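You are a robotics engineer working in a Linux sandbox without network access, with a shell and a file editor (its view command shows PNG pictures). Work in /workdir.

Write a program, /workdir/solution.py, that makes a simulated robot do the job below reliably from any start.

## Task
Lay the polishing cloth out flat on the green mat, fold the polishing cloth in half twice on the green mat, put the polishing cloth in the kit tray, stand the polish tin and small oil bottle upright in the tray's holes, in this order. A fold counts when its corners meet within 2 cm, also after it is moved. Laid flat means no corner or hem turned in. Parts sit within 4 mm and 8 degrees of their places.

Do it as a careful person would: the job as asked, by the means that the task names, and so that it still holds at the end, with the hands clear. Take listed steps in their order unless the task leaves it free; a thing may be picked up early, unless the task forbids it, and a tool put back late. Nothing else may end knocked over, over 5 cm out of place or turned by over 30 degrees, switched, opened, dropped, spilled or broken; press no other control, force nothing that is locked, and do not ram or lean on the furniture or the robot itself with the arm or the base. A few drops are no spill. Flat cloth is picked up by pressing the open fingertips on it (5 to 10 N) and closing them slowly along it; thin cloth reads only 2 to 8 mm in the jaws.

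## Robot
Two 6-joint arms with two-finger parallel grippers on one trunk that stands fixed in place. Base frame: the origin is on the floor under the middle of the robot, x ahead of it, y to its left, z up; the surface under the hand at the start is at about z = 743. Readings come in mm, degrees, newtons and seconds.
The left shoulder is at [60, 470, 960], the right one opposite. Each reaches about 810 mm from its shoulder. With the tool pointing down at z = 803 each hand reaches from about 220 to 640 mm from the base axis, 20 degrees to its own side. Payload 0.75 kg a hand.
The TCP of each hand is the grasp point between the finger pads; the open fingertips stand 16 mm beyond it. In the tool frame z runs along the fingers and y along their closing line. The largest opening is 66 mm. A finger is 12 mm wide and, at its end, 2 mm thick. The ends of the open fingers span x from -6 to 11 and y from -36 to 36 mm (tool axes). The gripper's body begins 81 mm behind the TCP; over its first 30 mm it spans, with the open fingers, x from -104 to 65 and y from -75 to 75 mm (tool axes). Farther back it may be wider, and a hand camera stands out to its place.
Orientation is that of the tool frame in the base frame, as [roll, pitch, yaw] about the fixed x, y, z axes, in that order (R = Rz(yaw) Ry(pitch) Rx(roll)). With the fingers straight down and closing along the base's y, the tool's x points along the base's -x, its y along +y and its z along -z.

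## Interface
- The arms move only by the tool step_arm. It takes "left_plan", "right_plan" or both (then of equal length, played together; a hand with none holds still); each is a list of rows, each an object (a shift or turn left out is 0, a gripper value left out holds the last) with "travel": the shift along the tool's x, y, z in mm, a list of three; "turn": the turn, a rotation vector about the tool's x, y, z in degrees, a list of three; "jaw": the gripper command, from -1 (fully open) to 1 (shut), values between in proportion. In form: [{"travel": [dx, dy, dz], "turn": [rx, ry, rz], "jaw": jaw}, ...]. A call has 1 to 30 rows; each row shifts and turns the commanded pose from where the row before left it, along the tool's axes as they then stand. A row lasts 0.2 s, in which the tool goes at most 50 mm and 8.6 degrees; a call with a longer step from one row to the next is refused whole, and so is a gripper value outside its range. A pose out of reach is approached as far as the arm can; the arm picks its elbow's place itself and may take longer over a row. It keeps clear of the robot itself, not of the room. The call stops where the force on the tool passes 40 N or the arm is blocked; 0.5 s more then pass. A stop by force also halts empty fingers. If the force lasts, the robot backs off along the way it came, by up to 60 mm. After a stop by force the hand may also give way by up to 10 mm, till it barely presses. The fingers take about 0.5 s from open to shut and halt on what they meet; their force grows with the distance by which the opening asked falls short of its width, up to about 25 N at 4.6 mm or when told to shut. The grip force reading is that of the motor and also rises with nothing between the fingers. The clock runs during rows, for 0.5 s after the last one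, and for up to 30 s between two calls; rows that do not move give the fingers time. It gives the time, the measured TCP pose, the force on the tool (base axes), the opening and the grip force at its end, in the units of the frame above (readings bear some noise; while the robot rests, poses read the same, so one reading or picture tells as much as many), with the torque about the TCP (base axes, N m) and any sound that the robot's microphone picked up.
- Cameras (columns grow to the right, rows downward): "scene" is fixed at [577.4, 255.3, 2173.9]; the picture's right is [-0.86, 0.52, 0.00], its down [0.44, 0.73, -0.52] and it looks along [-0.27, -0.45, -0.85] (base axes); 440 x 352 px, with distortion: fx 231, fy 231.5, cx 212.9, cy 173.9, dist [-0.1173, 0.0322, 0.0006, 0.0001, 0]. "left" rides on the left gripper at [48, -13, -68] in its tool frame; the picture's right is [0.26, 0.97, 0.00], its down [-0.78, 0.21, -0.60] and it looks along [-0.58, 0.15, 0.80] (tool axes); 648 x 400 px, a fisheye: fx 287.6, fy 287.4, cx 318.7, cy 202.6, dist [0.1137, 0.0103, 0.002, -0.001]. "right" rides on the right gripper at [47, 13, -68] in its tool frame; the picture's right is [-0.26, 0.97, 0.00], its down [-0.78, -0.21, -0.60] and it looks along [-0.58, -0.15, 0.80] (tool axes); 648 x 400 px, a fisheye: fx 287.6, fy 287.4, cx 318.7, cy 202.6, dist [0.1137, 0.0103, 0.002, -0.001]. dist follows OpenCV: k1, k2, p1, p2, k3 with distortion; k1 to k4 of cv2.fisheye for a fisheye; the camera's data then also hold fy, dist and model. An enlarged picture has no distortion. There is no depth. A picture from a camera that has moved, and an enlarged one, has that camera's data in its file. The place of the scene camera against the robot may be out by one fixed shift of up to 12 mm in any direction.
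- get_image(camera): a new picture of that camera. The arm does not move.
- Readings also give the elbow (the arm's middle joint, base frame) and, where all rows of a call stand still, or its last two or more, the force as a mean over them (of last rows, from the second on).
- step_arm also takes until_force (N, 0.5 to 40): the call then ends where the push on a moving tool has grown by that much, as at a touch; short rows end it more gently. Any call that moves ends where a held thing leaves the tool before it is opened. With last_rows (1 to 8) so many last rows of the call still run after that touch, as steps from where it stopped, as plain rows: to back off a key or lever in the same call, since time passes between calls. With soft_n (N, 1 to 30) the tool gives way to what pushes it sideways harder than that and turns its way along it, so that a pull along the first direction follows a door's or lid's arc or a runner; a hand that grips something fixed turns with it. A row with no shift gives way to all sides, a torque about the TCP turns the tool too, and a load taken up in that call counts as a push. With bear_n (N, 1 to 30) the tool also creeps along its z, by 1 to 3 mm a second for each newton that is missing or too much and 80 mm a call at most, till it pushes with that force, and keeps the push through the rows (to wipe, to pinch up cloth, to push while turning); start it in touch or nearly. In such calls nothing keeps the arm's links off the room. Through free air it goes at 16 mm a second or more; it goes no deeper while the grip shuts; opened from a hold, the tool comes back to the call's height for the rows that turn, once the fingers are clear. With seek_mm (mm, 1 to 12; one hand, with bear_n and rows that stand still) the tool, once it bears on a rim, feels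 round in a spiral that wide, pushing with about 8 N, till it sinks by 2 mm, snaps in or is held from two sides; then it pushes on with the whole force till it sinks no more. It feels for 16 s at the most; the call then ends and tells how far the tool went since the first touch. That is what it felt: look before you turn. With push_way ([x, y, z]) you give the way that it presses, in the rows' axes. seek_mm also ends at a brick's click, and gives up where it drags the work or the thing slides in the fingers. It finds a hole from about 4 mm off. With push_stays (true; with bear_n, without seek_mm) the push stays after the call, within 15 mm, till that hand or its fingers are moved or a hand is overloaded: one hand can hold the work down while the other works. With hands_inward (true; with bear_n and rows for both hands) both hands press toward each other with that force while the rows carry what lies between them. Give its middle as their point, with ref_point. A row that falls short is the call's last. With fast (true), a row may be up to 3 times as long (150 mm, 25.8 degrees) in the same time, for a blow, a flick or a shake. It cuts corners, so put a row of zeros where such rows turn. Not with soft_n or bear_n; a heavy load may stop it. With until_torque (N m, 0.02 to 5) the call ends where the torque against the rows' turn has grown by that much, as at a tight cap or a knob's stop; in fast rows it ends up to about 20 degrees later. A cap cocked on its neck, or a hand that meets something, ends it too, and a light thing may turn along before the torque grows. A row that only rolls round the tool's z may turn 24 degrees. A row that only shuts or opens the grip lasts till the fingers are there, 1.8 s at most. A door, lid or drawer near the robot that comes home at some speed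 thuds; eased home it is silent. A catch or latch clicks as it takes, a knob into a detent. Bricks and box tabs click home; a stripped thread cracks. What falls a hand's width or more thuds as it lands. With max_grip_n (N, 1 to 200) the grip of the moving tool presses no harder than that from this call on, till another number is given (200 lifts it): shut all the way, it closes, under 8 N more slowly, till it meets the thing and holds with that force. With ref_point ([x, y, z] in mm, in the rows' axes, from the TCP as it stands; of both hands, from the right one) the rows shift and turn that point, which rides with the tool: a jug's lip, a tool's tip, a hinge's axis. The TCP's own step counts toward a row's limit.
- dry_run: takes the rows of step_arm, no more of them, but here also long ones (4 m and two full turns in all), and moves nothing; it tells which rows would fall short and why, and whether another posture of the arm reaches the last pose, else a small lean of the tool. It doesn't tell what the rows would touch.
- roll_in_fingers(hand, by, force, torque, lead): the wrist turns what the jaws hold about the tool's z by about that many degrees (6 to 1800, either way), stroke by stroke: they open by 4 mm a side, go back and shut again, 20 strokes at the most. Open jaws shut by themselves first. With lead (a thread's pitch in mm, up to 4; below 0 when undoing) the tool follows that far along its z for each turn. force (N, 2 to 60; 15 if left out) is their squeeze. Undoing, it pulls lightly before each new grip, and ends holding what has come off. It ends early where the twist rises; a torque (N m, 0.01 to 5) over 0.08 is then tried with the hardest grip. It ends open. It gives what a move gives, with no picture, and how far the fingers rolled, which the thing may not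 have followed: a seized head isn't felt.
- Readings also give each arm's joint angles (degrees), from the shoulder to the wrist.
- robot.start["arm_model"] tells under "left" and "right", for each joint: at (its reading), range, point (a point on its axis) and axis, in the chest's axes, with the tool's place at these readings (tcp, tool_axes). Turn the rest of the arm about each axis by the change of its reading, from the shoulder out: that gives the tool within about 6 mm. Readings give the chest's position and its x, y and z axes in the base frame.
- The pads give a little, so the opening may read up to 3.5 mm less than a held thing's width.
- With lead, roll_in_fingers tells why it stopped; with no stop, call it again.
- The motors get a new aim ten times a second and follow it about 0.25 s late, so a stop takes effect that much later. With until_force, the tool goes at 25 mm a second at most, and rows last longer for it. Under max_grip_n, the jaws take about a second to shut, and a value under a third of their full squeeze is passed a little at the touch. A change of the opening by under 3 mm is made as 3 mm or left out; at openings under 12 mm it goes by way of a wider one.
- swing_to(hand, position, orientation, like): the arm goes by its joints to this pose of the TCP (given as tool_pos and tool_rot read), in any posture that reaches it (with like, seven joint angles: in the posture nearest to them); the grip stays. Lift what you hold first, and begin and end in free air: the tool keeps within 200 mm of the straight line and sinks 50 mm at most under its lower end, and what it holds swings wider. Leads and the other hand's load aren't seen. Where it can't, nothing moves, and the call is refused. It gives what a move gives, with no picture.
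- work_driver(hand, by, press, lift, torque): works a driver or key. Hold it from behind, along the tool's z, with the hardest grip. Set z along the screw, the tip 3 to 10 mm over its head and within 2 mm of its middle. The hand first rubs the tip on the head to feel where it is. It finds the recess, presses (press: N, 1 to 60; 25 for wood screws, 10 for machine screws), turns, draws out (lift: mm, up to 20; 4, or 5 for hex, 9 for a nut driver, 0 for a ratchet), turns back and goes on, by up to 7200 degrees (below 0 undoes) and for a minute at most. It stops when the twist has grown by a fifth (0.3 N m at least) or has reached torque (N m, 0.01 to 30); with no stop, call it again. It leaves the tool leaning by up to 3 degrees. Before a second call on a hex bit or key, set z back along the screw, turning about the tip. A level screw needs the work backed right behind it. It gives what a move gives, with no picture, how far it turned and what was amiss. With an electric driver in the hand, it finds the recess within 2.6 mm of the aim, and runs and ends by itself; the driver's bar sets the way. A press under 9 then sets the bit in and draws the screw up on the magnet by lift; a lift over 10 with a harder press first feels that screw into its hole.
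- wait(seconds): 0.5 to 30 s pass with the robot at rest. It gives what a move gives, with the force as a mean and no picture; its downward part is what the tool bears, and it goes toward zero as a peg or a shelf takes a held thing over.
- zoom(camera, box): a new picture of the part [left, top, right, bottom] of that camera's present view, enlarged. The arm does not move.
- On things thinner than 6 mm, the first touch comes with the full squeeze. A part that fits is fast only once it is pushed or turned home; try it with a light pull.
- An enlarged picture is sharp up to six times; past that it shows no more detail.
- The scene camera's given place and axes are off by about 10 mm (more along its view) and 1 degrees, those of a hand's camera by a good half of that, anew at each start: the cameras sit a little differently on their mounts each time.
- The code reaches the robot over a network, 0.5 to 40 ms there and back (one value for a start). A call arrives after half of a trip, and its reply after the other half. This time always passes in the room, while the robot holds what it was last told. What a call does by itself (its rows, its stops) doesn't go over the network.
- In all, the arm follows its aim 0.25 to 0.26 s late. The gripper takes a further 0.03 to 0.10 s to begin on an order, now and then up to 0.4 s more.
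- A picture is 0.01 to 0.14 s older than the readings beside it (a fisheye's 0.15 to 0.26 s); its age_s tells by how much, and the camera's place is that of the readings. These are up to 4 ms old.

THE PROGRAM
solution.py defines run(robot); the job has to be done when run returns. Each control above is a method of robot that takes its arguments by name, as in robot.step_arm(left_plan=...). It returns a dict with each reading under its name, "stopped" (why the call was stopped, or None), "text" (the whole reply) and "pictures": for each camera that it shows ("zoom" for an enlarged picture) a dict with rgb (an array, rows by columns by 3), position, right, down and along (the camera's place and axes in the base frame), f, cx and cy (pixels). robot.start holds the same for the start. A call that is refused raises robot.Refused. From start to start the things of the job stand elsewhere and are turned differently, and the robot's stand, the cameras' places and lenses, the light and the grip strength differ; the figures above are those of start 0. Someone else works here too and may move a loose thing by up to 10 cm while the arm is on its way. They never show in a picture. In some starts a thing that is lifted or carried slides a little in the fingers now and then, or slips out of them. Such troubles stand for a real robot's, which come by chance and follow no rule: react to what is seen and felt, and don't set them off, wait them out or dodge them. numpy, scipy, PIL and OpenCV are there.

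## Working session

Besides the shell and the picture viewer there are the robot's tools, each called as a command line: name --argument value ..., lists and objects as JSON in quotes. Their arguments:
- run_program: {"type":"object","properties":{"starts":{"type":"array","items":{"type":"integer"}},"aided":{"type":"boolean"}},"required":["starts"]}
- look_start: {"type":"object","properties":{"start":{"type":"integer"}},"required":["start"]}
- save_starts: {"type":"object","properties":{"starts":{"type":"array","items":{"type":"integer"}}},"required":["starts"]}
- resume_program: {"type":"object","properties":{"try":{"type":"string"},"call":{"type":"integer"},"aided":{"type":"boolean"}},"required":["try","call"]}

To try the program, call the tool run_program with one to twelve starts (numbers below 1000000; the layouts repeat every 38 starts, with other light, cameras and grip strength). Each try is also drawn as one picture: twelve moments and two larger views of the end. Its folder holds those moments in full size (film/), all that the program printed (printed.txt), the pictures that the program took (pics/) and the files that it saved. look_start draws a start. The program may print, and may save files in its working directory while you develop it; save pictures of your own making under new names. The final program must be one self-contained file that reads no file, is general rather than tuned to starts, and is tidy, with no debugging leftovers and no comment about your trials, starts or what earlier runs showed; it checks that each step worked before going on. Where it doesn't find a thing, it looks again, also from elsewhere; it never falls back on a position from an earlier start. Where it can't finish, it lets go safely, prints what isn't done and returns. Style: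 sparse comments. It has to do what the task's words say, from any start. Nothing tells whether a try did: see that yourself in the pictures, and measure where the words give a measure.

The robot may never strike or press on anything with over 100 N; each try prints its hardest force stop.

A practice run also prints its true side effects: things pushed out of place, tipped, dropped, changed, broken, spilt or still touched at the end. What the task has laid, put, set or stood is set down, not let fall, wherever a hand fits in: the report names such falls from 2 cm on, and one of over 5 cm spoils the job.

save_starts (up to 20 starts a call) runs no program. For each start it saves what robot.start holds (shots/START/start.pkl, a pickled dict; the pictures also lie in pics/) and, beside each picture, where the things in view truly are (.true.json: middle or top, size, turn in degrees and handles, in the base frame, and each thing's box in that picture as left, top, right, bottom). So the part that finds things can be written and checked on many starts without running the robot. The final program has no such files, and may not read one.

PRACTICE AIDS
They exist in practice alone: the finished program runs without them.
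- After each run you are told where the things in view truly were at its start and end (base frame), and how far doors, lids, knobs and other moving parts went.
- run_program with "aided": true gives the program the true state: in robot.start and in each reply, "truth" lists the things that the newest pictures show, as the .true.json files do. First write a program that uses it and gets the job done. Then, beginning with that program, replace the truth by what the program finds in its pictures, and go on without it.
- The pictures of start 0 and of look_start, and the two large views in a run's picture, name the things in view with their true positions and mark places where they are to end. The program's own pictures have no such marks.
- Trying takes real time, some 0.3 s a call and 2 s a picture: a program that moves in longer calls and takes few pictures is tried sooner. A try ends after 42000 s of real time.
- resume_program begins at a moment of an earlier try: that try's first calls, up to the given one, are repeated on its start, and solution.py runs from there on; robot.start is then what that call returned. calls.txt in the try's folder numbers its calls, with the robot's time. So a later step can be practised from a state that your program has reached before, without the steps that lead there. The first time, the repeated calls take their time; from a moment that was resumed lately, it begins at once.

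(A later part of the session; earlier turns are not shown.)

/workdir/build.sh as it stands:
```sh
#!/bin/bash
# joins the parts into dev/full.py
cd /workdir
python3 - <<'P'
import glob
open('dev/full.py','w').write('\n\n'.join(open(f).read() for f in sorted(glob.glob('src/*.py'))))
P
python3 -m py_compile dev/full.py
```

```bash
cd /workdir && cat src/e_clothsight.py src/f_cloth.py
```

```text
# ---------------------------------------------------------------- seeing the cloth

class ClothMap:
    """A view laid onto the mat's plane at 1 mm a pixel, with the cloth and its hem marked."""

    HALF = 360
    LEVEL = 2.0

    def __init__(self, view, centre=(0, 0)):
        self.view = view
        self.origin = np.round(centre[:2]) - self.HALF
        places = np.moveaxis(np.mgrid[:2 * self.HALF, :2 * self.HALF], 0, -1) + self.origin
        pixels = view.project(np.dstack([places, np.full(places.shape[:2], self.LEVEL)])).astype(np.float32)
        layers = np.dstack([view.over_red, view.over_blue, view.light]).astype(np.float32)
        self.over_red, self.over_blue, self.light = cv2.split(cv2.remap(layers, pixels, None, cv2.INTER_LINEAR))
        warm = (self.over_blue - self.over_red > 0.72) & (self.over_red < 0.1) & (self.light > 2.9)
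        yellow = warm & (self.over_blue > 0.85) & (self.over_red > -0.35)
        labels, count = ndimage.label(warm)
        votes = np.bincount(labels[yellow], minlength=count + 1)
        self.cloth = (votes > max(150, 0.02 * votes.max()))[labels]
        self.bare = ~self.cloth & (self.light > 2.9) & ((self.over_red > 0.3) | (self.light > 4.3))
        self.area = self.cloth.sum()
        redness = -self.over_red / np.maximum(self.over_blue - self.over_red, 0.5)
        self.redness = redness - (np.median(redness[self.cloth]) if self.area else 0)
        self.hem = np.clip((self.redness - 0.05) / 0.12, 0, 1) * grow(self.cloth, 1)

    def sample(self, layer, points):
        index = np.moveaxis(np.asarray(points) - self.origin, -1, 0)
        return ndimage.map_coordinates(np.asarray(layer, np.float32), index, order=1)

    def points(self):
        return np.argwhere(self.cloth) + self.origin

    def outline(self):
        """The outline at 1 mm steps, anticlockwise, with its inward normals."""
        contours, _ = cv2.findContours(self.cloth.astype(np.uint8), cv2.RETR_EXTERNAL, cv2.CHAIN_APPROX_NONE)
        ring = max(contours, key=cv2.contourArea)[:, 0, ::-1].astype(np.float32)
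        ring = ring if cv2.contourArea(ring, True) > 0 else ring[::-1]
        ring = ndimage.gaussian_filter1d(ring, 1.2, axis=0, mode="wrap")
        run = np.r_[0, np.cumsum(norm(np.diff(ring, axis=0)))]
        ring = np.stack([np.interp(np.arange(run[-1]), run, c) for c in ring.T], 1) + self.origin
        return ring, perp(unit(np.roll(ring, -4, 0) - np.roll(ring, 4, 0)))


class Spots:
    """Places along a map's outline, graded by how likely a pinch there takes one hem alone."""

    PITCH = 4

    def __init__(self, sheet, other):
        ring, inward = sheet.outline()
        depths = np.arange(1, 5)[:, None, None]

        def nearby(values, size=13):
            return ndimage.uniform_filter1d(values.astype(float), size, mode="wrap")

        def angle(near, far):
            ahead, behind = (np.roll(ring, far * s, 0) - np.roll(ring, near * s, 0) for s in (-1, 1))
            return (bearing(behind) - bearing(ahead)) % 360

        hem = sheet.sample(sheet.hem, ring + depths * inward).max(0)
        bare = sheet.sample(sheet.bare, ring - (2 * depths + 4) * inward).mean(0)
        creases = np.clip(np.hypot(*np.gradient(blur(sheet.light, 1.0))) / 0.06 - 0.5, 0, 1)
        flaws = sheet.sample(np.where(sheet.cloth, np.maximum(sheet.hem, creases), 1),
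                             ring + np.arange(8, 24, 2)[:, None, None] * inward).mean(0)
        raised = cKDTree(other.outline()[0]).query(ring)[0]
        grade = nearby(hem) * nearby(bare) * np.exp(-3 * nearby(flaws) - ((angle(0, 12) - 178) / 50) ** 2)
        grade *= 0.25 + 0.75 * np.exp(-(nearby(raised) / 5) ** 2)
        corner = nearby(hem, 41) * np.exp(-((angle(4, 18) - 88) / 30) ** 2)
        self.points, self.inward, self.hem, self.grade, self.corner = (
            a[::self.PITCH] for a in (ring, inward, nearby(hem, 5), grade, corner))

    def runs(self):
        """Pairs of spots that may share a hem: their indices, their distance along it, and their worth."""
        count = len(self.points)
        first = np.arange(count)[:, None]
        steps = np.arange(min(count // 2, 380 // self.PITCH))
        last = (first + steps) % count
        hem = np.cumsum(self.hem[last], 1) / (steps + 1)
        corners = np.roll(np.maximum.accumulate(self.corner[last] * (steps > 2), 1), 2, 1)
        length = np.broadcast_to(steps * self.PITCH, last.shape)
        worth = np.interp(length, [90, 200, 270, 295, 320, 380], [0, 0.55, 0.8, 1, 1, 0.7])
        worth *= hem ** 2 * (1 - corners) * np.sqrt(self.grade[first] * self.grade[last])
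        return np.broadcast_to(first, last.shape).ravel(), last.ravel(), length.ravel(), worth.ravel()


class Patch:
    """The cloth as a four-sided patch, from maps that share their origin."""

    def __init__(self, sheets):
        whole = copy.copy(sheets[0])
        whole.cloth = np.any([sheet.cloth for sheet in sheets], 0)
        whole.cloth &= ~np.any([shrink(sheet.bare, 1) for sheet in sheets], 0)
        whole.hem = np.max([sheet.hem for sheet in sheets], 0)
        ring, inward = whole.outline()
        box = cv2.boxPoints(cv2.minAreaRect(ring.astype(np.float32)))
        self.corners = box[np.argsort(bearing(box - box.mean(0)))].astype(float)
        for _ in range(2):
            nearest = np.argmin(self.depths(ring), 1)
            if np.bincount(nearest, minlength=4).min() > 20:
                lines = np.array([cv2.fitLine(ring[nearest == side].astype(np.float32), cv2.DIST_L1, 0, 0.01, 0.01)[:, 0]
                                  for side in range(4)], float)
                lines = np.c_[perp(lines[:, :2]), -(perp(lines[:, :2]) * lines[:, 2:]).sum(1)]
                meets = np.cross(np.roll(lines, 1, 0), lines)
                if np.abs(meets[:, 2]).min() > 0.7:
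                    self.corners = meets[:, :2] / meets[:, 2:]
        self.sheets = sheets
        self.ring = ring
        self.centre = self.corners.mean(0)
        self.middles = (np.roll(self.corners, -1, 0) + self.corners) / 2
        self.sides = norm(np.roll(self.corners, -1, 0) - self.corners)
        self.area = whole.cloth.sum()
        self.blunt = cKDTree(ring).query(self.corners)[0]
        self.ragged = np.abs(self.depths(ring).min(1)).max()
        hem = whole.sample(whole.hem, ring + np.arange(0, 6)[:, None, None] * inward).max(0) > 0.4
        self.hemmed = np.bincount(nearest, hem, 4) / (np.bincount(nearest, minlength=4) + 1e-9)
        strays = np.sort(self.depths(np.argwhere(whole.cloth & (whole.hem > 0.7)) + whole.origin).min(1))
        self.stray = strays[-15] if len(strays) > 15 else 0.0

    @property
    def inward(self):
        return perp(unit(np.roll(self.corners, -1, 0) - self.corners))

    def depths(self, points):
        """How far inside each of the sides the points lie."""
        return ((points[:, None] - self.corners) * self.inward).sum(-1)

    @property
    def unevenness(self):
        """Below 1 if the cloth lies open with no corner or hem turned in."""
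        return max((CLOTH - self.sides.min()) / 14, self.blunt.max() / 11, self.ragged / 10,
                   (1 - self.hemmed.min()) / 0.12, self.stray / 13)
# ---------------------------------------------------------------- handling the cloth

def bar_poses(rows, grips):
    """Poses of hands that hold the ends of a line; rows: x, y, z, bearing, length, pitch."""
    rows = np.reshape(rows, (-1, 6))
    turns = rot_z(rows[:, 3]) @ turn_about(0, rows[:, 5])
    return {hand: frame(rows[:, :3] + SIDE[hand] * rows[:, 4:5] / 2 * turns[:, :, 0], turns @ grips[hand])
            for hand in HANDS}


class ClothWork:
    """Looks at the cloth, spreads it, folds it and packs it."""

    PINCH_GAP = 26.0
    HEM_DEPTH = 3.0
    RIDGE_DEPTH = 9.0

    def __init__(self, rig):
        self.rig = rig
        self.arms = rig.arms
        self.extent = box_of((0, 0), MAT_HALF - 40)

    def survey(self):
        """The cloth as both hands see it."""
        rig = self.rig
        for _ in range(3):
            poses = {hand: arm.home for hand, arm in self.arms.items()}
            for hand in ("right", "left", "right"):
                pose = rig.lookout(hand, self.extent, partner=poses[OTHER[hand]])
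                poses[hand] = poses[hand] if pose is None else pose
            rig.swing(poses, dict.fromkeys(HANDS, FULL_GAP))
            views = {hand: rig.look(hand) for hand in HANDS}
            centre = self.extent.mean(0)
            sheets = {hand: ClothMap(view, centre) for hand, view in views.items()}
            if min(sheet.area for sheet in sheets.values()) < 3000:
                self.extent = box_of(centre / 2, MAT_HALF + 60)
                continue
            aimed, self.extent = self.extent, hull_of(Patch(list(sheets.values())).ring, 15)
            missed = max(rig.hidden(hand, poses[hand][None], self.extent, self.arms[OTHER[hand]].goal) for hand in HANDS)
            if missed == 0 or norm(hull_of(aimed, 0) - self.extent).mean() < 25 or _ == 2:
                return Patch([ClothMap(rig.zoom(hand, views[hand], hull_of(sheet.points(), 25)), centre)
                              for hand, sheet in sheets.items()])
        raise Failure("the polishing cloth was not found")

    def pinch_options(self, hand, point, yaw, upright=1.0):
        """The poses for a pinch at a point with the jaws square to yaw, and their costs."""
        flips, skews, tilts = (a.ravel() for a in np.meshgrid([0, 180], np.arange(-30, 31, 10), np.arange(-42, 43, 6)))
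        yaws = yaw + flips + skews
        points = point + 4 * np.sign(tilts)[:, None] * heading(yaws)
        poses = hand_pose(np.c_[points, 1 + 6 * np.abs(np.sin(np.radians(tilts)))], yaws, tilts)
        costs = upright * (tilts / 45) ** 2 + (skews / 35) ** 2 + (self.arms[hand].solve(poses)[:, 5] / 180) ** 4
        ok = self.rig.clear_above(hand, poses)
        return poses[ok], costs[ok]

    def pair_option(self, aims):
        """The cost and the poses of the best pinch by both hands."""
        poses, costs = zip(*(self.pinch_options(hand, *aims[hand]) for hand in HANDS))
        left, right = (self.arms[hand].solve(T) for hand, T in zip(HANDS, poses))
        total = np.where(self.rig.apart({"left": left[:, None], "right": right}) > 14, np.add.outer(*costs), np.inf)
        if not np.isfinite(total).any():
            return np.inf, None
        return total.min(), {hand: T[i] for hand, T, i in zip(HANDS, poses, np.unravel_index(total.argmin(), total.shape))}

    def pinch(self, poses, press):
        """Presses the open fingertips on the cloth and closes them; tells whether all hold some."""
        rig = self.rig

        def above(height):
            return {hand: shifted(T, height * UP) for hand, T in poses.items()}

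        rig.swing(above(65), dict.fromkeys(poses, self.PINCH_GAP))
        rig.move(above(16), 70)
        rig.trim(poses)
        rig.move(above(0), 30)
        gaps = np.r_[[self.PINCH_GAP] * 2, np.linspace(self.PINCH_GAP, 0, 7), 0]
        if rig.jaws(poses, gaps, press * np.minimum(np.arange(1, 11) / 3, 1)):
            rig.jaws(poses, [0, 0], press)
        rig.jaws(poses, [0])
        rig.move(above(20), 60)
        return self.holding(poses)

    def holding(self, hands=HANDS):
        return all(0.4 < self.arms[hand].gap < 15 for hand in hands)

    def carry(self, ways, speed, ease=True):
        """Takes the hands along their ideal ways; tells whether they still hold the cloth."""
        return not self.rig.move(self.rig.steer(ways), speed, ease=ease) and self.holding(ways)

    def let_down(self):
        """Lowers what the hands still hold onto the mat, and frees them."""
        for hand, arm in self.arms.items():
            if not self.holding([hand]):
                self.rig.jaws([hand], [self.PINCH_GAP])
        holders = [hand for hand in HANDS if self.holding([hand])]
        self.rig.withdraw([hand for hand in HANDS if hand not in holders])
        if holders:
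            middle = np.mean([self.arms[hand].target[:3, 3] for hand in holders], 0)
            shift = at(self.place - middle[:2], 0) * min(middle[2] / 250, 1)
            self.carry({hand: shifted(self.arms[hand].target, shift + UP * (20 - middle[2])) for hand in holders}, 120)
            self.release(holders, np.zeros(2))

    def release(self, hands, onward):
        """Opens the jaws and draws them off the cloth."""
        rig = self.rig
        rig.move({hand: shifted(self.arms[hand].target, at(5 * onward, 1)) for hand in hands}, 10,
                 dict.fromkeys(hands, [14, 22, 28]), rest=2, close=True)
        rig.move(rig.steer({hand: [shifted(self.arms[hand].target, at(26 * onward, z)) for z in (3, 60)] for hand in hands}), 70)

    @property
    def place(self):
        """Where the open cloth's middle belongs."""
        free = MAT_HALF - CLOTH / 2 - 20
        return np.clip(self.rig.front + [15, 0], -free, [free[0], 20])

    @property
    def bar(self):
        """The line between the hands, as a row for bar_poses."""
        left, right = (self.arms[hand].target[:3, 3] for hand in HANDS)
        return np.r_[(left + right) / 2, 90 + wrap(bearing(left - right) - 90), norm(left - right), 0]

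    def hem_pinch(self, views, shunned):
        """Poses that pinch the best stretch of hem at both ends, how they sit on it, and its length."""
        choices = []
        for spots in views:
            first, last, length, worth = spots.runs()
            fresh = np.prod([1 - 0.6 * (norm(spots.points - p) < 15) for p in [(1e3, 1e3), *shunned]], 0)
            ease = {hand: fresh * np.interp(norm(spots.points - arm.root), [590, 660, 715], [1, 0.85, 0])
                    for hand, arm in self.arms.items()}
            for sense, ends in ((1, (first, last)), (-1, (last, first))):
                across = unit(spots.points[ends[0]] - spots.points[ends[1]])[:, 1]
                score = worth * ease["left"][ends[0]] * ease["right"][ends[1]] * np.interp(across, [-0.35, -0.1, 1], [0, 0.9, 1])
                for _ in range(5):
                    k = np.argmax(score)
                    aims = {hand: (spots.points[i[k]] + self.HEM_DEPTH * spots.inward[i[k]],
                                   bearing(sense * perp(spots.inward[i[k]]))) for hand, i in zip(HANDS, ends)}
                    choices.append((score[k], aims, length[k]))
                    score = score * (np.abs(first - first[k]) + np.abs(last - last[k]) > 8)
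        for score, aims, length in sorted(choices, key=lambda choice: -choice[0]):
            _, poses = self.pair_option(aims)
            if poses and score > 0.12:
                return poses, {hand: rot_z(-aims[hand][1]) @ T[:3, :3] for hand, T in poses.items()}, length
        return None

    def lay_out(self, grips, length):
        """Hangs the cloth by the held hem, draws that taut, and lays the cloth down toward the robot."""
        end = self.place - [CLOTH / 2 - 16, 0]
        reach = np.sqrt(755 ** 2 - (320 + abs(end[1] - self.rig.front[1])) ** 2)
        start = np.array([min(end[0] + 410, self.arms["left"].root[0] + reach), end[1]])
        first, span = self.bar, max(min(length, 290) - 25, self.bar[4] - 10)
        top = np.r_[start, CLOTH + 35, 90, span, 0]
        share = np.linspace(0, 1, 9)[1:, None] ** [1.8, 1, 0.7, 1, 1, 1]
        if not self.carry(bar_poses(first + share * (top - first), grips), 150):
            return False
        taut = span
        while span < taut + 10 and span < 400:
            span += 22
            if not self.carry(bar_poses([*top[:4], span, 0], grips), 60, False):
                return False
            taut = norm((self.arms["left"].pose - self.arms["right"].pose)[:3, 3])
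        hang = np.hypot(CLOTH, CLOTH - min(taut + 20, CLOTH)) + max(taut - CLOTH, 0) / 2
        way = [(start[0] - 5, min(hang + 5, top[2]), 0), (start[0] - 100, hang - 45, 0), (end[0] + 55, 32, -35), (end[0], 11, -35)]
        if not self.carry(bar_poses([(x, end[1], z, 90, taut + 2, pitch) for x, z, pitch in way], grips), 110):
            return False
        self.release(HANDS, np.array([-1.0, 0.0]))
        self.extent = box_of(self.place, [CLOTH / 2 + 15] * 2)
        return True

    def trail(self, views, shunned):
        """Hangs the cloth from one hand and draws it out along the mat, to bring other hems to light."""
        choices = []
        for spots, (hand, arm) in itertools.product(views, self.arms.items()):
            score = (0.02 + spots.grade) * (0.3 + ndimage.maximum_filter1d(spots.corner, 11, mode="wrap"))
            score *= np.prod([1 - 0.6 * (norm(spots.points - p) < 15) for p in [(1e3, 1e3), *shunned]], 0)
            score *= np.interp(norm(spots.points - arm.root), [400, 590, 700], [1, 0.9, 0])
            for i in np.argsort(-score)[:12:4]:
                poses, costs = self.pinch_options(hand, spots.points[i] + 5 * spots.inward[i], bearing(spots.inward[i]) + 90)
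                if len(poses):
                    choices.append((score[i], hand, poses[np.argmin(costs)]))
        if not choices:
            raise Failure("the polishing cloth is out of reach")
        _, hand, pose = max(choices, key=lambda choice: choice[0])
        shunned.append(pose[:2, 3])
        if self.pinch({hand: pose}, 8):
            arm, side = self.arms[hand], SIDE[hand]
            points = [at(pose[:2, 3], 250), at(self.place + [0, -side * 140], 450), at(self.place + [-30, side * 140], 110),
                      at(self.place + [-110, side * 160], 15)]
            if self.carry({hand: [hand_pose(p, arm.outward(p)) for p in points]}, 150):
                self.release([hand], np.array([-1.0, 0.0]))
        self.extent = box_of((0, 0), MAT_HALF - 40)

    def spread(self):
        """Works the cloth till it lies flat on the mat."""
        shunned, areas = [], []
        for attempt in range(16):
            patch = self.survey()
            if patch.unevenness < 1 + 0.03 * attempt and (np.abs(patch.ring) < MAT_HALF + 3).all():
                return patch
            views = [Spots(*patch.sheets), Spots(*patch.sheets[::-1])]
            areas.append(patch.area / CLOTH ** 2)
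            stuck = len(areas) > 2 and max(areas[-2:]) < min(areas[-3] + 0.04, 0.75)
            plan = None if stuck else self.hem_pinch(views, shunned)
            if plan is None:
                self.trail(views, shunned)
                areas = []
            elif self.pinch(plan[0], 8) and self.lay_out(*plan[1:]):
                shunned = []
            else:
                shunned += [T[:2, 3] for hand, T in plan[0].items() if not self.holding([hand])]
            self.let_down()
        raise Failure("the polishing cloth could not be laid flat")
```

```bash
cd /workdir && cat src/g_kitsight.py src/h_kit.py
```

```text
# ---------------------------------------------------------------- seeing the kit

BENCH = -3.0
TRAY_TOP = 27.0
TRAY_FLOOR = 2.0
HOLE_DEPTH = 14.0
TRAY_HALF = np.array([155.0, 116.0])
WELL = np.array([-39.0, 0.0, 0.0])
WELL_HALF = np.array([110.0, 110.0])


def climb(score, start, scales, steps):
    """Searches ever finer grids for the values that score best; returns them and their score."""
    grid = np.array(list(itertools.product(*[np.arange(-2, 3) * s if s else [0] for s in scales])))
    for step in steps:
        scores = score(start + step * grid, step)
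        start = start + step * grid[np.argmax(scores - 1e-4 * norm(grid))]
    return start, scores.max()


class Part:
    """A round thing that stands upright, known by the colours along some of its rings."""

    def __init__(self, name, radius, height, grip, hole, play, rings):
        self.name, self.radius, self.height, self.grip = name, radius, height, grip
        self.hole, self.play, self.rings = at(hole, TRAY_TOP), play, rings

    def find(self, view, near=None, within=25.0, held=False):
        """The middle of the part's foot, or None."""
        red = np.clip((-view.over_red - 0.25) / 0.6, 0, 1) * (view.over_blue < 0.7)
        brown = np.clip((-view.over_red - 0.12) / 0.25, 0, 1) * np.clip((view.over_red + 1.2) / 0.2, 0, 1)
        grey = np.exp(-(view.over_red ** 2 + (view.over_blue - 0.15) ** 2) / 0.2 ** 2)
        layers = {"red": red, "brown": brown, "grey": grey}
        layers.update({"not " + colour: 1 - layer for colour, layer in layers.items()})

        def score(feet, _=None):
            facing = bearing(view.pose[:3, 3] - feet)[:, None]
            shares = []
            for colour, rings in self.rings.items():
                z, radius, angle = np.array([(z, radius, side * angle) for z, radius, *arc in rings
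                                             for angle in np.arange(*arc, 12) for side in (-1, 1)]).T
                ring = radius[:, None] * heading(facing + angle)
                points = feet[:, None] + np.dstack([ring, np.broadcast_to(z, ring.shape[:2])])
                shares.append(view.sample(layers[colour], points).mean(1))
            return np.prod(shares, 0)

        colour, rings = next(iter(self.rings.items()))
        level = BENCH if near is None else near[2]
        seen = view.ground(np.argwhere(grow(layers[colour] > 0.7, 3))[::3, ::-1], level + rings[0][0])
        cells = np.unique(np.round(seen[norm(seen - view.pose[:3, 3]) < 700, :2] / 12), axis=0)
        cells = np.unique((4 * cells[:, None] + np.argwhere(np.ones((9, 9))) - 4).reshape(-1, 2), axis=0)
        feet = np.c_[3 * cells, np.where((near is None) & (np.abs(3 * cells) < MAT_HALF).all(1), 0, level)]
        feet = feet if near is None else feet[norm(feet - near) < within]
        if not len(feet):
            return None
        foot, quality = climb(score, feet[np.argmax(score(feet))], [1, 1, 1.5 * held], [1.5, 1, 0.6, 0.4, 0.2])
        return foot if quality > 0.36 else None


# rings by colour: height, radius, and arc to either side of the direction toward the camera
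TIN = Part("polish tin", 27.5, 28.0, 17.0, (111.3, 72.5), 2.0, {
    "red": [(28, 21, 6, 180), (28, 23, 6, 180), (28, 23.9, 6, 180)],
    "not red": [(28, 24.9, 6, 180), (28, 26, 6, 180)]})
BOTTLE = Part("small oil bottle", 16.0, 75.0, 30.0, (111.3, -82.0), 1.5, {
    "brown": [(55, 12.5, 6, 115), (60, 10.8, 6, 100), (48.5, 15.5, 6, 55)],
    "grey": [(75, 8.6, 6, 180), (64.5, 9.2, 6, 75), (45.5, 16, 6, 55), (43, 16, 6, 55)],
    "not grey": [(75, 10.3, 114, 180), (61.5, 9.8, 6, 70)],
    "not brown": [(50, 16.5, 70, 130), (45.5, 16, 6, 60), (64, 9.2, 6, 75)]})


def tray_edges(eye):
    """Points on the tray's edges in its own frame, the way off the wood, and which are its outline."""
    points, normals = [], []
    for centre, half in ((np.zeros(2), TRAY_HALF), (WELL[:2], -WELL_HALF)):
        for normal in np.round(heading(np.arange(4) * 90)):
            points.append(centre + half * (normal + perp(normal) * np.linspace(-0.95, 0.95, 30)[:, None]))
            normals.append(np.tile(normal, (30, 1)))
    for part in (TIN, BOTTLE):
        normals.append(heading(np.arange(30) * 12))
        points.append(part.hole[:2] - (part.radius + part.play) * normals[-1])
    points, normals = np.vstack(points), np.vstack(normals)
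    outline = np.arange(len(points)) < 120
    walls = outline & (((eye[:2] - points) * normals).sum(1) > 0)
    return np.c_[points, np.where(walls, BENCH, TRAY_TOP)], np.c_[normals, np.zeros(len(points))], outline


def fit_tray(view, guess, scales, steps):
    """The tray's pose near a guess, and the share of its edges that are seen there."""
    points, normals, outline = tray_edges(apply(np.linalg.inv(guess), view.pose[:3, 3]))

    def score(moves, step):
        poses = guess @ frame(moves[:, :3], rot_z(moves[:, 3]))
        sides = [(points + side * max(0.7 * step, 0.5) * normals) @ np.swapaxes(poses[:, :3, :3], 1, 2)
                 + poses[:, None, :3, 3] for side in (-1, 1)]
        colour = np.diff([view.sample(view.over_red, side[:, outline]) for side in sides], axis=0)[0]
        shade = -np.diff([view.sample(view.light, side[:, ~outline]) for side in sides], axis=0)[0]
        return np.tanh(np.maximum(np.c_[colour, shade], 0) / 0.2).mean(1)

    move, quality = climb(score, np.zeros(4), scales, steps)
    return guess @ frame(at(move, 0), rot_z(move[3])), quality


def find_tray(view):
    """The tray's pose, with x toward its holes, from a view of all of it; or None."""
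    wood = shrink((np.hypot(view.over_red + 0.17, 0.6 * (view.over_blue - 0.36)) < 0.15) & (view.light > 3.9), 1)
    if not wood.any():
        return None
    labels, _ = ndimage.label(grow(wood, 5))
    pixels = np.argwhere(grow(wood & (labels == np.argmax(np.bincount(labels[wood]))), 1))[:, ::-1]
    centre, size, angle = cv2.minAreaRect(view.ground(pixels, TRAY_TOP)[:, :2].astype(np.float32))
    if np.abs(np.sort(size)[::-1] - 2 * TRAY_HALF).max() > 35:
        return None
    fits = [fit_tray(view, frame(at(centre, 0), rot_z(angle + 90 * (size[1] > size[0]) + turn)),
                     [1, 1, 0, 0.25], [5, 3, 1.5, 0.8, 0.4]) for turn in (0, 180)]
    pose, quality = max(fits, key=lambda fit: fit[1])
    return pose if quality > 0.4 else None
# ---------------------------------------------------------------- packing the tin and the bottle

class KitWork:
    """Finds the tray and the parts, and stands the parts in their holes."""

    # where to look, in turn: middle and half size
    AREAS = [((0, 310), (230, 60)), ((0, -370), (200, 130)), ((0, 0), (230, 230)), ((-130, 330), (130, 130)),
             ((150, 330), (150, 130)), ((-80, -420), (170, 200)), ((100, -420), (220, 200)), ((300, 0), (90, 300))]

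    def __init__(self, rig):
        self.rig = rig
        self.arms = rig.arms
        self.feet = {}
        self.tray = None
        self.relay = at(np.clip(rig.front - [70, 0], 60 - MAT_HALF, MAT_HALF - 60), 0)

    def views(self, areas):
        for centre, half in areas:
            hand = min(HANDS, key=lambda h: norm(self.arms[h].root - centre[:2]))
            self.rig.withdraw([OTHER[hand]])
            view = self.rig.inspect(hand, box_of(centre, half))
            if view:
                yield view

    def note(self, part, foot):
        self.feet[part] = foot
        self.rig.things[part.name] = (foot[:2], np.full(2, part.radius), foot[2] + part.height)

    def locate(self, *parts):
        """Looks for the parts where they were last seen, then all over the bench."""
        missing = list(parts)
        for view in self.views([(self.feet[part], (110, 110)) for part in parts if part in self.feet] + self.AREAS):
            for part in missing[:]:
                foot = part.find(view)
                if foot is not None:
                    self.note(part, foot)
                    missing.remove(part)
            if not missing:
                return
        raise Failure(f"the {missing[0].name} was not found standing on the bench")

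    def locate_tray(self):
        last = [] if self.tray is None else [(self.tray[:2, 3], self.rig.things["tray"][1] + 15)]
        for view in self.views(last + sorted(self.AREAS, key=lambda area: area[0][1] >= 0)):
            self.tray = find_tray(view)
            if self.tray is not None:
                self.rig.things["tray"] = (self.tray[:2, 3], np.abs(self.tray[:2, :2]) @ TRAY_HALF, TRAY_TOP)
                return
        raise Failure("the kit tray was not found")

    def grip_poses(self, hand, part, goal):
        """Hand poses that hold the part where it stands and with its foot at goal; or None."""
        arm, rise = self.arms[hand], part.grip * UP
        turns, tilts = (a.ravel() for a in np.meshgrid(np.arange(-120, 121, 15), np.arange(0, 41, 5)))
        picks = hand_pose(self.feet[part] + rise, arm.outward(self.feet[part]) + turns, tilts)
        drops = hand_pose(goal + rise, arm.outward(goal), tilts)
        self.rig.things.pop(part.name)
        ok = self.rig.clear_above(hand, picks) & self.rig.clear_above(hand, drops)
        cost = tilts / 10 + (turns / 70) ** 2 - np.minimum(self.rig.room(hand, arm.solve(picks)), 45) / 8
        self.note(part, self.feet[part])
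        best = np.argmin(cost + 99 * ~ok)
        return (picks[best], drops[best]) if ok[best] else None

    def grasp(self, hand, part, pose):
        """Grips the part; returns its foot's place in the hand, or None."""
        rig, arm = self.rig, self.arms[hand]
        over = shifted(pose, (part.height - part.grip + 14) * UP)
        rig.swing({hand: shifted(over, 45 * UP)}, {hand: FULL_GAP})
        rig.settle(hand, over, 3)
        foot = part.find(rig.look(hand, learn=False), self.feet[part], 15)
        if foot is None:
            return None
        rig.things.pop(part.name)
        rig.settle(hand, shifted(over, foot - self.feet[part]), 1.2)
        if rig.move({hand: shifted(pose, foot - self.feet[part])}, 50, close=True):
            return None
        rig.jaws([hand], 2 * part.radius + np.array([8, 4, 0, -10, -10]))
        return apply(np.linalg.inv(arm.pose), foot) if self.holding(hand, part) else None

    def holding(self, hand, part):
        return abs(self.arms[hand].gap - 2 * part.radius + 1.5) < 5

    def carry(self, hand, part, inhand, pose):
        """Carries the part just clear of everything till the hand is 12 mm above this pose."""
        rig, first = self.rig, self.arms[hand].target
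        start, end = apply(first, inhand), apply(pose, inhand)
        ways = []
        for via in [(start + end) / 2, *ring_of(start, 80), *ring_of(end, 80)]:
            feet = np.vstack([np.linspace(a, b, int(norm(b - a) / 15) + 2) for a, b in ((start, via), (via, end))])
            tops = [top * (norm(np.maximum(np.abs(feet[:, :2] - centre) - half, 0)) < part.radius + 12)
                    for centre, half, top in rig.things.values()]
            feet[:, 2] = ndimage.maximum_filter1d(np.max(tops, 0), 3) + 12
            run = np.r_[0, np.cumsum(norm(np.diff(feet, axis=0)))]
            turns = rot_z(wrap(bearing(pose[:, 1]) - bearing(first[:, 1])) * np.clip((run - 50) / max(run[-1] - 90, 1), 0, 1))
            poses = frame(feet, turns @ first[:3, :3]) @ frame(-inhand)
            ways.append((feet[:, 2].sum() + 20 * feet[:, 2].max() + 1e4 * (~rig.feasible({hand: poses})).sum(), poses))
        stopped = rig.move({hand: min(ways, key=lambda way: way[0])[1]}, 110, ease=True)
        self.feet[part] = apply(self.arms[hand].pose, inhand)
        return not stopped and self.holding(hand, part)

    def set_down(self, hand, part, inhand, pose):
        """Stands the held part on the mat, where both hands reach it."""
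        if not self.carry(hand, part, inhand, pose):
            return False
        self.rig.move({hand: shifted(pose, 7 * UP)}, 30)
        self.rig.trim([hand])
        self.rig.move({hand: shifted(pose, -1.5 * UP)}, 20)
        self.feet[part] = at(apply(self.arms[hand].pose, inhand), 0)
        return True

    def insert(self, hand, part, inhand):
        """Lowers the part from just above its hole into it; tells whether it went down."""
        rig, arm = self.rig, self.arms[hand]
        for attempt in range(4):
            view = rig.look(hand, learn=False)
            foot = part.find(view, apply(arm.pose, inhand), 15, held=True)
            tray, quality = fit_tray(view, self.tray, [1, 1, 0, 0], [1.5, 0.8, 0.4, 0.2])
            if quality < 0.1 or not self.holding(hand, part):
                return False
            inhand = inhand if foot is None else apply(np.linalg.inv(arm.pose), foot)
            rim = shifted(arm.target, apply(tray, part.hole) - apply(arm.target, inhand))
            rig.settle(hand, shifted(rim, 5 * UP), 0.7)
            rig.move({hand: shifted(rim, -7 * UP)}, 20, close=True)
            if arm.pose[2, 3] > rim[2, 3] - 3.5 and attempt:
                rig.seek(hand)
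            if arm.pose[2, 3] < rim[2, 3] - 3.5:
                rig.move({hand: shifted(rim, -(HOLE_DEPTH + 2) * UP)}, 20, close=True)
                if arm.pose[2, 3] < rim[2, 3] - HOLE_DEPTH + 5:
                    return True
            rig.move({hand: shifted(rim, 12 * UP)}, 40, close=True)
        return False

    def let_go(self, hand, part):
        pose = self.arms[hand].target
        self.rig.jaws([hand], [2 * part.radius + 1, 2 * part.radius + 7, FULL_GAP])
        self.rig.move({hand: shifted(pose, (part.height - part.grip + 35) * UP)}, 70, ease=True, close=True)
        self.rig.trim([hand])
        self.note(part, self.feet[part])

    def seated(self, part, view):
        """Whether the view shows the part on the floor of its hole."""
        tray, _ = fit_tray(view, self.tray, [1, 1, 0, 0], [1.5, 0.8, 0.4])
        seat = apply(tray, part.hole) - HOLE_DEPTH * UP
        foot = part.find(view, seat)
        return foot is not None and norm(foot - seat) < part.play + 2

    def stow(self, part):
        """Stands the part in its hole, by way of the mat if the tray's hand cannot reach it."""
        self.locate(part)
        for _ in range(8):
            packer = min(HANDS, key=lambda h: norm(self.arms[h].root - self.tray[:2, 3]))
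            hand = packer if self.grip_poses(packer, part, self.relay) else OTHER[packer]
            if hand == packer:
                self.locate_tray()
            hole = apply(self.tray, part.hole)
            poses = self.grip_poses(hand, part, hole if hand == packer else self.relay)
            if poses is None:
                raise Failure(f"the {part.name} is out of reach")
            self.rig.withdraw([OTHER[hand]])
            inhand = self.grasp(hand, part, poses[0])
            placed = inhand is not None
            if placed and hand == packer:
                placed = self.carry(hand, part, inhand, poses[1])
                if placed and self.insert(hand, part, inhand):
                    self.feet[part] = hole - HOLE_DEPTH * UP
                elif placed:
                    turn = rot_z(self.arms[hand].outward(self.relay) - self.arms[hand].outward(hole))
                    placed = self.set_down(hand, part, inhand, frame(self.relay + part.grip * UP, turn @ poses[1][:3, :3]))
            elif placed:
                placed = self.set_down(hand, part, inhand, poses[1])
            self.let_go(hand, part)
            view = self.rig.look(hand, learn=False)
            self.rig.withdraw([hand])
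            if self.seated(part, view):
                return
            if not placed:
                self.locate(part)
        raise Failure(f"the {part.name} could not be stood in its hole")
```

```bash
cd /workdir && cat dev/hook.py dev/off.py dev/t33.py dev/lg.sh dev/e13.py dev/e14.py dev/ed.py; cat dev/e8.py
```

```text
# ======== development hooks (never part of the final program)
import pickle, time, os, sys, traceback
np.set_printoptions(precision=1,suppress=True,linewidth=200)
class Spy:
    def __init__(s,robot):
        s.r=robot; s.start=robot.start; s.Refused=robot.Refused; s.last=dict(robot.start); s.n=0; s.f=open('log.txt','w'); s.t0=time.time(); s.rig=None; s.mat=None
        os.makedirs('v',exist_ok=True); s.note_truth(robot.start)
    def note_truth(s,r):
        for t in r.get('truth',[]):
            if t['name']=='green mat': s.mat=np.array(t['top'])
            if t['name']=='kit tray' and 'top' in t and s.mat is None: s.mat=np.array(t['top'])+[79,385,-2]
    def __getattr__(s,name):
        def f(**k):
            r=getattr(s.r,name)(**k); s.n+=1; s.last.update(r); s.note_truth(r)
            if name in('get_image','zoom'): s.pic=list(r['pictures'].values())[0]
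            if r.get('stopped'): s.log('STOP',r['stopped'][:200])
            return r
        return f
    def log(s,*a): print('[%d t%.0f r%.0f]'%(s.n,s.last.get('clock',0),time.time()-s.t0),*a,file=s.f,flush=True)
    def truth(s,name='polishing cloth',key='own_corners'):
        for t in s.last.get('truth',[]):
            if t['name']==name and key in t:
                v=np.array(t[key]); return v-s.mat if v.ndim and v.shape[-1]==3 and key!='size' else v
SPY=None
def log(*a): SPY.log(*a)
def _dump(kind,hand,view):
    p={k:v for k,v in SPY.pic.items() if k!='rgb'}
    cv2.imwrite('v/%04d_%s.png'%(SPY.n,hand),view.rgb[...,::-1])
    pickle.dump(dict(p=p,pose=view.pose,cast=view.cast,hand=hand,kind=kind,truth=SPY.last.get('truth'),mat=SPY.mat,arms={h:(a.pose,a.gap,a.eye) for h,a in SPY.rig.arms.items()},stack=[f.name for f in traceback.extract_stack()[-7:-2]]),open('v/%04d_%s.pkl'%(SPY.n,hand),'wb'))
_look,_zoom=Rig.look,Rig.zoom
def look_(self,hand,*a,**k):
    arm=self.arms[hand]; before=arm.pose@arm.eye; n=len(self.calibration.shots[hand]); tip=np.linalg.inv(arm.eye)
    v=_look(self,hand,*a,**k); _dump('look',hand,v)
    d=((v.pose-before)@tip)[:3,3]
    if VERB or norm(d)>3 and n>6: log('look',hand,'learnt' if len(self.calibration.shots[hand])>n else 'NOT learnt',d)
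    return v
def zoom_(self,hand,*a,**k):
    v=_zoom(self,hand,*a,**k); _dump('zoom',hand,v); return v
Rig.look,Rig.zoom=look_,zoom_
VERB=False
def checkpoint(rig,tag,**extra):
    d={k:v for k,v in rig.__dict__.items() if k!='robot'}
    pickle.dump((d,SPY.n,SPY.mat,SPY.start,extra),open('ck_%d.pkl'%SPY.n,'wb')); log('CHECKPOINT',tag)
def begin(robot,ck=None):
    global SPY
    SPY=Spy(robot)
    if ck is None: rig=Rig(SPY); extra={}
    else:
        d,SPY.n,SPY.mat,SPY.start,extra=_Un(open('/workdir/runs/'+ck,'rb')).load()
        rig=Rig.__new__(Rig); rig.__dict__.update(d); rig.robot=SPY
        for a in rig.arms.values():
            if not hasattr(a,'bias'): a.bias=np.zeros(6); a.command=a.command-a.SAG*a.burden(a.goal); a.lead=np.sign(a.lead)
    SPY.rig=rig; SPY.extra=extra
    return rig
class _Un(pickle.Unpickler):
    def find_class(s,m,n): return globals()[n] if n in globals() and isinstance(globals()[n],type) and not m.startswith(('numpy','scipy')) else super().find_class(m,n)
import types as _t
_m=_t.ModuleType('devmod'); sys.modules['devmod']=_m
for _k,_v in list(globals().items()):
    if isinstance(_v,type) and _v.__module__==Rig.__module__ and _v is not Rig: _v.__module__='devmod'; setattr(_m,_k,_v)
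Rig.__module__='devmod'; _m.Rig=Rig
def snap(tag='',c=(0,0,60),half=(270,270,80)):
    """scene zoom for my own eyes"""
    p=SPY.start['pictures']['scene']; T=SPY.rig.arms['left'].base@camera_frame(p)
    u=Lens(p).pixels(apply(np.linalg.inv(T),np.array(c)+np.array(list(itertools.product((-1,1),repeat=3)))*half))
    m=u.mean(0); u=m+(u-m)*.72
    r=SPY.zoom(camera='scene',box=[int(x) for x in (*np.maximum(u.min(0),0),*np.minimum(u.max(0),[440,352]))])
    os.makedirs('s',exist_ok=True); cv2.imwrite('s/%04d_%s.png'%(SPY.n,tag),r['pictures']['zoom']['rgb'][...,::-1])
    t=SPY.truth()
    log('snap',tag,None if t is None else t.astype(int).tolist(),SPY.truth(key='lies_open'),'gaps',[a.gap for a in SPY.rig.arms.values()])
def true_things(rig):
    for t in SPY.start.get('truth',[]):
        if 'foot_top_z' in t and t['name'] in('polish tin','small oil bottle'): rig.things[t['name']]=((np.array(t['centre'])-SPY.mat)[:2],np.array(t['size'][:2])/2,t['foot_top_z'][1]-743)
    rig.things['tray']=(np.array([-40,-385.]),np.array([155,116.]),27)
def guarded(f):
    def run(robot):
        try: f(robot)
        except Exception as e:
            log(traceback.format_exc()); print('EXC',repr(e)[:200])
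    return run
def traced(cls,name,fmt=None):
    f=getattr(cls,name)
    def g(self,*a,**k):
        r=f(self,*a,**k); log(name,fmt(self,r,*a) if fmt else r); return r
    setattr(cls,name,g)
def gaps_(): return [a.gap for a in SPY.rig.arms.values()]
def yt(T): return T[:3,3].astype(int).tolist(),int(bearing(-T[:2,0])),int(np.degrees(np.arccos(-T[2,2])))
traced(ClothWork,'pinch',lambda s,r,P,*a:(r,gaps_(),[(h[0],*yt(T)) for h,T in P.items()]))
traced(ClothWork,'lay_out',lambda s,r,g,L:(r,int(L),int(s.bar[4]),gaps_()))
traced(ClothWork,'trail')
traced(Rig,'jaws',lambda s,r,H,*a:[(h[0],(s.arms[h].pose-s.arms[h].target)[:3,3],s.arms[h].force.round(),s.arms[h].gap) for h in H])
def ps(P): return 'u%.2f'%P.unevenness,P.sides.round(),'b',P.blunt.round(),'r%.0f s%.0f a%.2f'%(P.ragged,P.stray,P.area/CLOTH**2),(P.hemmed*100).round()
_send=Rig.send
def send_(self,joints,*a,**k):
    r=_send(self,joints,*a,**k)
    with open('send.pkl','ab') as f:
        for h in joints:
            m=self.arms[h]; pickle.dump(dict(n=SPY.n,h=h,cmd=m.command,q=m.joints,goal=m.goal,lead=m.lead,F=m.force,gap=m.gap,T=m.target,P=m.pose,stop=r,rows=np.array(joints[h]),by=[x.name for x in traceback.extract_stack()[-7:-1]]),f)
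    return r
Rig.send=send_
_pi=Patch.__init__
def pi_(s,*a,**k): _pi(s,*a,**k); t=SPY.truth(); s.sheets[0].view.rgb.shape[:2]!=(400,648) and log('patch',*ps(s),None if t is None else t.astype(int).tolist(),SPY.truth(key='lies_open'))
Patch.__init__=pi_
_rel=ClothWork.release
def rel_(s,hands,*a,**k):
    if SNAP:
        for h in hands: s.rig.look(h,False)
    return _rel(s,hands,*a,**k)
ClothWork.release=rel_; SNAP=True
_feas=Rig.feasible
def feas_(s,poses,slack=0.0):
    ok=_feas(s,poses,slack)
    if slack and not np.all(ok):
        J={h:s.arms[h].solve(T) for h,T in poses.items()}; i=np.argmin(ok)
        log('INFEASIBLE rows',np.flatnonzero(~ok),'of',len(ok),'apart %.0f'%s.apart(J).min(),[(h,T[i,:3,3],J[h][i],'m%.0f r%.0f'%(s.arms[h].margin(T).min(),s.room(h,J[h]).min())) for h,T in poses.items()])
    return ok
Rig.feasible=feas_
_cl=climb; QS=[0]
def climb(*a): r=_cl(*a); QS.append(round(float(r[1]),2)); return r
def tf(part):
    t=SPY.truth(part.name,'centre'); return None if t is None else (t-[0,0,part.height/2],SPY.truth(part.name,'tilt'))
traced(Part,'find',lambda s,r,*a:(s.name,r,QS[-1],tf(s)))
_ft=fit_tray
def fit_tray(*a): r=_ft(*a); log('tray',r[0][:2,3],'%.1f q%.2f'%(bearing(r[0][:2,0]),r[1])); return r
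traced(Rig,'settle',lambda s,r,h,T,*a:(s.arms[h].pose-T)[:3,3])
traced(Rig,'seek',lambda s,r,h:(s.arms[h].pose[:3,3],SPY.last['text'][:300]))
for _n in('grasp','carry','set_down','insert'): traced(KitWork,_n,lambda s,r,h,*a:(h,r,s.arms[h].gap,s.arms[h].pose[:3,3],s.arms[h].force))
traced(KitWork,'seated')
import sys,glob,pickle,os,time
sys.path.insert(0,'/workdir'); sys.path.insert(0,'/workdir/dev')
from full import *
from mont import mont
np.set_printoptions(precision=2,suppress=True,linewidth=190)
def load(f):
    f=f[:-4]; d=pickle.load(open(f+'.pkl','rb')); p=dict(d['p']); p['rgb']=cv2.imread(f+'.png')[...,::-1].copy()
    v=View(p,d['pose'],d['cast']); v.meta=d; v.name=f.split('/')[-3].replace('start','')+'/'+f.split('/')[-1]; return v
def meta(f): return pickle.load(open(f[:-4]+'.pkl','rb'))
def files(pat,kind=None,fn=None):
    return [f for f in sorted(glob.glob('/workdir/runs/'+pat+'/v/*.pkl')) if (kind is None or meta(f)['kind']==kind) and (fn is None or fn in meta(f)['stack'])]
def truth(v,name='polishing cloth',key='own_corners'):
    for t in v.meta['truth'] or []:
        if t['name']==name and key in t:
            x=np.array(t[key]); return x-v.meta['mat'] if x.ndim and x.shape[-1]==3 else x
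def line(im,v,a,b,col,n=60):
    for u in v.project(np.linspace(a,b,n)): cv2.circle(im,(int(u[0]),int(u[1])),1,col,-1)
def show(ims,cols,w,h,labels=None,name='a'): cv2.imwrite('/workdir/pics/%s.png'%name,mont(ims,cols,w,h,labels))
def sends(run):
    f=open('/workdir/runs/%s/send.pkl'%run,'rb'); o=[]
    while 1:
        try: o.append(pickle.load(f))
        except EOFError: return o
import types,full
_m=types.ModuleType('devmod'); sys.modules['devmod']=_m; _m.__dict__.update(full.__dict__)
def rig_of(run,k=-1):
    f=sorted(glob.glob('/workdir/runs/%s/ck_*.pkl'%run),key=lambda f:int(f.split('_')[-1][:-4]))[k]
    r=Rig.__new__(Rig); r.__dict__.update(pickle.load(open(f,'rb'))[0]); return r
def yt(T): return int(bearing(-T[:2,0])),int(np.degrees(np.arccos(-T[2,2])))
import json
def ideal(s):
    st=pickle.load(open('/workdir/shots/%d/start.pkl'%s,'rb')); rig=Rig(types.SimpleNamespace(start=st)); T={}
    for f in glob.glob('/workdir/shots/%d/pics/*.true.json'%s):
        for t in json.load(open(f))['things']: T.setdefault(t['name'],{}).update(t)
    if 'green mat' not in T: return None
    mat=np.array(T['green mat']['top']); rig.mat=mat
    for a in rig.arms.values(): a.base=frame(-mat); a.goal=a.solve(a.home)
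    for n in('polish tin','small oil bottle'):
        if n in T: t=T[n]; rig.things[n]=((np.array(t['centre'])-mat)[:2],np.array(t['size'][:2])/2,t['foot_top_z'][1]-743)
    rig.things['tray']=(np.array([-40,-385.]),np.array([155,116.]),27); return rig
from off import *
from t23 import rect
ims=[];lab=[]
for s in(0,1,2,3,5,7,9,18,25,26):
    run='013_start%d'%s; rig=ideal(s); W=ClothWork(rig)
    V=[load(f) for f in files(run,'zoom')[:2]]; t=truth(V[0]); c=t.mean(0); M=[ClothMap(v) for v in V]; S=1.0; R=160; t0=time.time(); X=[Spots(*M),Spots(*M[::-1])]; plan=W.hem_pinch(X,[]); Patch(M)
    im=rect(V[1],c[0]-R+20,c[0]+R+20,c[1]-R-20,c[1]+R-20,2,S); P=lambda p:(int((c[1]+R-20-p[1])*S),int((c[0]+R+20-p[0])*S))
    for p,n,g in zip(X[1].points,X[1].inward,X[1].grade): cv2.line(im,P(p),P(p-15*g*n),(255,255,255),1)
    if plan:
        for (h,T),col in zip(plan[0].items(),((255,0,0),(0,0,255))): cv2.line(im,P(apply(T,[0,13,0])),P(apply(T,[0,-13,0])),col,3)
    ims.append(im); lab.append('%d %.2f %.2f %s'%(s,X[0].runs()[3].max(),X[1].runs()[3].max(),plan and [yt(T) for T in plan[0].values()]))
print(time.time()-t0)
show(ims,5,320,320,lab)
#!/bin/bash
# lg.sh run pattern [width]
grep -E "$2" /workdir/runs/$1/log.txt | sed -E "s/array//g; s/ r[0-9]+\]/]/; s/ +/ /g; s/\[ /[/g; s/[(),']//g; s/\. / /g; s/small oil //; s/polish //; s/np\.(True|False)_/\1/g; s/np.float64//g" | cut -c1-${3:-150}
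@guarded
def run(robot):
    rig=begin(robot); rig.calibrate(); K=KitWork(rig); K.locate(TIN,BOTTLE); K.locate_tray()
    t=[t for t in SPY.start['truth'] if t['name']=='polishing cloth'][0]; C=np.array(t['corners']+t['own_corners']+[t['centre']])-SPY.mat
    C=np.vstack([(a+b)/2 for a in C for b in C])[:,:2]; G=np.argwhere(np.ones((39,41)))*10-[190,200]
    far=np.maximum(*[norm(G-a.root) for a in rig.arms.values()]); d=norm(G[:,None]-C).min(1)
    K.relay=at(G[np.argmax(np.minimum(d,85)-np.maximum(far-570,0)*.5-99*(G[:,0]+SPY.mat[0]<300)-far*.01)],0); log('relay',K.relay)
    checkpoint(rig,'k',K={k:v for k,v in K.__dict__.items() if k in('tray','relay')})
    K.stow(TIN); K.stow(BOTTLE); print('done')
@guarded
def run(robot):
    rig=begin(robot); R=np.random.default_rng(1); D=[]; Rig.FRICTION=np.zeros(6)
    X={h:np.r_[a.target[:3,3],0,0] for h,a in rig.arms.items()}; q0={h:a.joints for h,a in rig.arms.items()}
    for i in range(150):
        sc=[200,40,6,3,12][i%5]
        for _ in range(500):
            Y={h:X[h]+R.normal(size=5)*sc*np.array([1,1,.7,.15,.08])*(R.random(5)<(.7 if sc<100 else 2)) for h in HANDS}
            P={h:along([rig.arms[h].target,hand_pose(Y[h][:3],*Y[h][3:])],np.linspace(.1,1,10)) for h in HANDS}
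            if all(130<y[2]<450 and abs(y[0])<250 and abs(y[1])<450 for y in Y.values()) and rig.feasible(P,-4).all(): break
        else: continue
        X=Y; v=R.choice([30,80,150]) if sc<100 else 150; Rig.feasible=_feas; rig.move({h:T[-1] for h,T in P.items()},v,ease=bool(i%2))
        q1={h:a.joints for h,a in rig.arms.items()}
        if i%3==0: rig.pause()
        D.append((v,q1,{h:a.joints for h,a in rig.arms.items()}))
    pickle.dump((q0,D),open('k.pkl','wb')); checkpoint(rig,'x')
Rig.feasible=_feas
def rep(f,old,new,n=1):
    f='/workdir/'+f; s=open(f).read(); assert s.count(old)>=1,('missing',old[:60]); assert n is None or s.count(old)==n,('many',old[:60]); open(f,'w').write(s.replace(old,new))
def cut(f,a,b,new):
    f='/workdir/'+f; s=open(f).read(); i=s.index(a); j=s.index(b,i+1) if b else len(s); open(f,'w').write(s[:i]+new+s[j:])
def add(f,new): open('/workdir/'+f,'a').write(new)
def bar(rows,grips):
    # rows: x y z bearing span pitch
    return {h:np.array([frame(at(np.array(r[:2])+SIDE[h]*r[4]/2*heading(r[3]),r[2]),rot_z(r[3])@turn_about(0,r[5])@grips[h]) for r in rows]) for h in HANDS}
def lift_fold(rig,W,L,R,tilt,half,centre,b1,sign,tag):
    c,T=W.ridge_poses({'left':L,'right':R}); L,R=(T[h][:2,3] for h in HANDS); b0=bearing(L-R); span=norm(L-R); m=(L+R)/2
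    grips={h:rot_z(-b0)@T[h][:3,:3] for h in HANDS}
    W.pinch(T); snap(tag+'0')
    for h in HANDS: v=rig.look(h,False); rig.zoom(h,v,ring_of(rig.arms[h].pose[:3,3],35,15))
    rig.move(rig.steer(bar([(*m,half+15,b0,span+4,0)],grips)),90,ease=True); snap(tag+'1')
    d=sign*perp(heading(b1)); s=centre-d*(half/2+45); e=centre+d*(half/2-8)
    rig.move(rig.steer(bar(np.linspace((*m,half+15,b0,span+4,0),(*s,half+10,b1,span+4,0),7)[1:],grips)),110,ease=True); snap(tag+'2')
    rig.move(rig.steer(bar([(*(s+d*70),half-35,b1,span+4,0)],grips)),70); snap(tag+'3')
    rig.move(rig.steer(bar([(*(e-d*40),35,b1,span+4,-sign*15),(*e,12,b1,span+2,-sign*25)],grips)),70); snap(tag+'4')
    rig.move({h:shifted(a.target,at(d*6,1)) for h,a in rig.arms.items()},10,dict.fromkeys(HANDS,[14,22,28]))
    rig.move(rig.steer({h:[shifted(a.target,at(d*30,5)),shifted(a.target,at(d*35,55))] for h,a in rig.arms.items()}),70)
    rig.withdraw(); snap(tag+'5'); return Patch(W.survey(HANDS,centre,170))
@guarded
def run(robot):
    global SNAP
    rig=begin(robot,'018_start4/ck_128.pkl'); W=ClothWork(rig); SNAP=False; P=np.array([[-215,33],[65,-134],[146,1],[-134,168.]])
    M=(P+np.roll(P,1,0))/2; M=M[np.argsort(norm(P-np.roll(P,1,0)))[2:]]; R,L=M[np.argsort(M[:,1])]
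    P=lift_fold(rig,W,L,R,-6,163,np.array([-60,-10.]),65,1,'b').corners
    checkpoint(rig,'f2',P=P)
```

```bash
cd /workdir && ./build.sh && cat dev/t23.py | head -20 && cd dev && python3 t33.py
```

```text
from off import *
def rect(v,x0,x1,y0,y1,z,s):
    X,Y=np.meshgrid(np.arange(x1,x0,-1/s),np.arange(y1,y0,-1/s),indexing='ij')
    px=v.project(np.dstack([X,Y,0*X+z])).astype(np.float32)
    return cv2.remap(v.rgb[...,::-1].copy(),px,None,cv2.INTER_LINEAR)
if __name__=='__main__':
  ims=[];lab=[]
  for s in (0,18,3,20):
    F=[f for f in files('024_start%d'%s,'zoom') if 'right' in f]
    for f in F:
        v=load(f); S=2; im=rect(v,25,125,-510,-260,27,S)
        P=lambda x,y:(int((-260-y)*S*16),int((125-x)*S*16))
        for x,y in((115,-269),(115,-501),(31,-275),(31,-495)): cv2.circle(im,P(x,y),40,(0,0,255),1,cv2.LINE_AA,4)
        for x,y,r in((73,-385+73,29.5),(73,-385-79,18)):
            for a in range(0,360,30): cv2.circle(im,P(*(np.array([x,y])+r*heading(a))),12,(255,0,0),-1,cv2.LINE_AA,4)
        ims.append(im); lab.append(v.name)
  show(ims,3,500,200,lab)
0.16321301460266113
```

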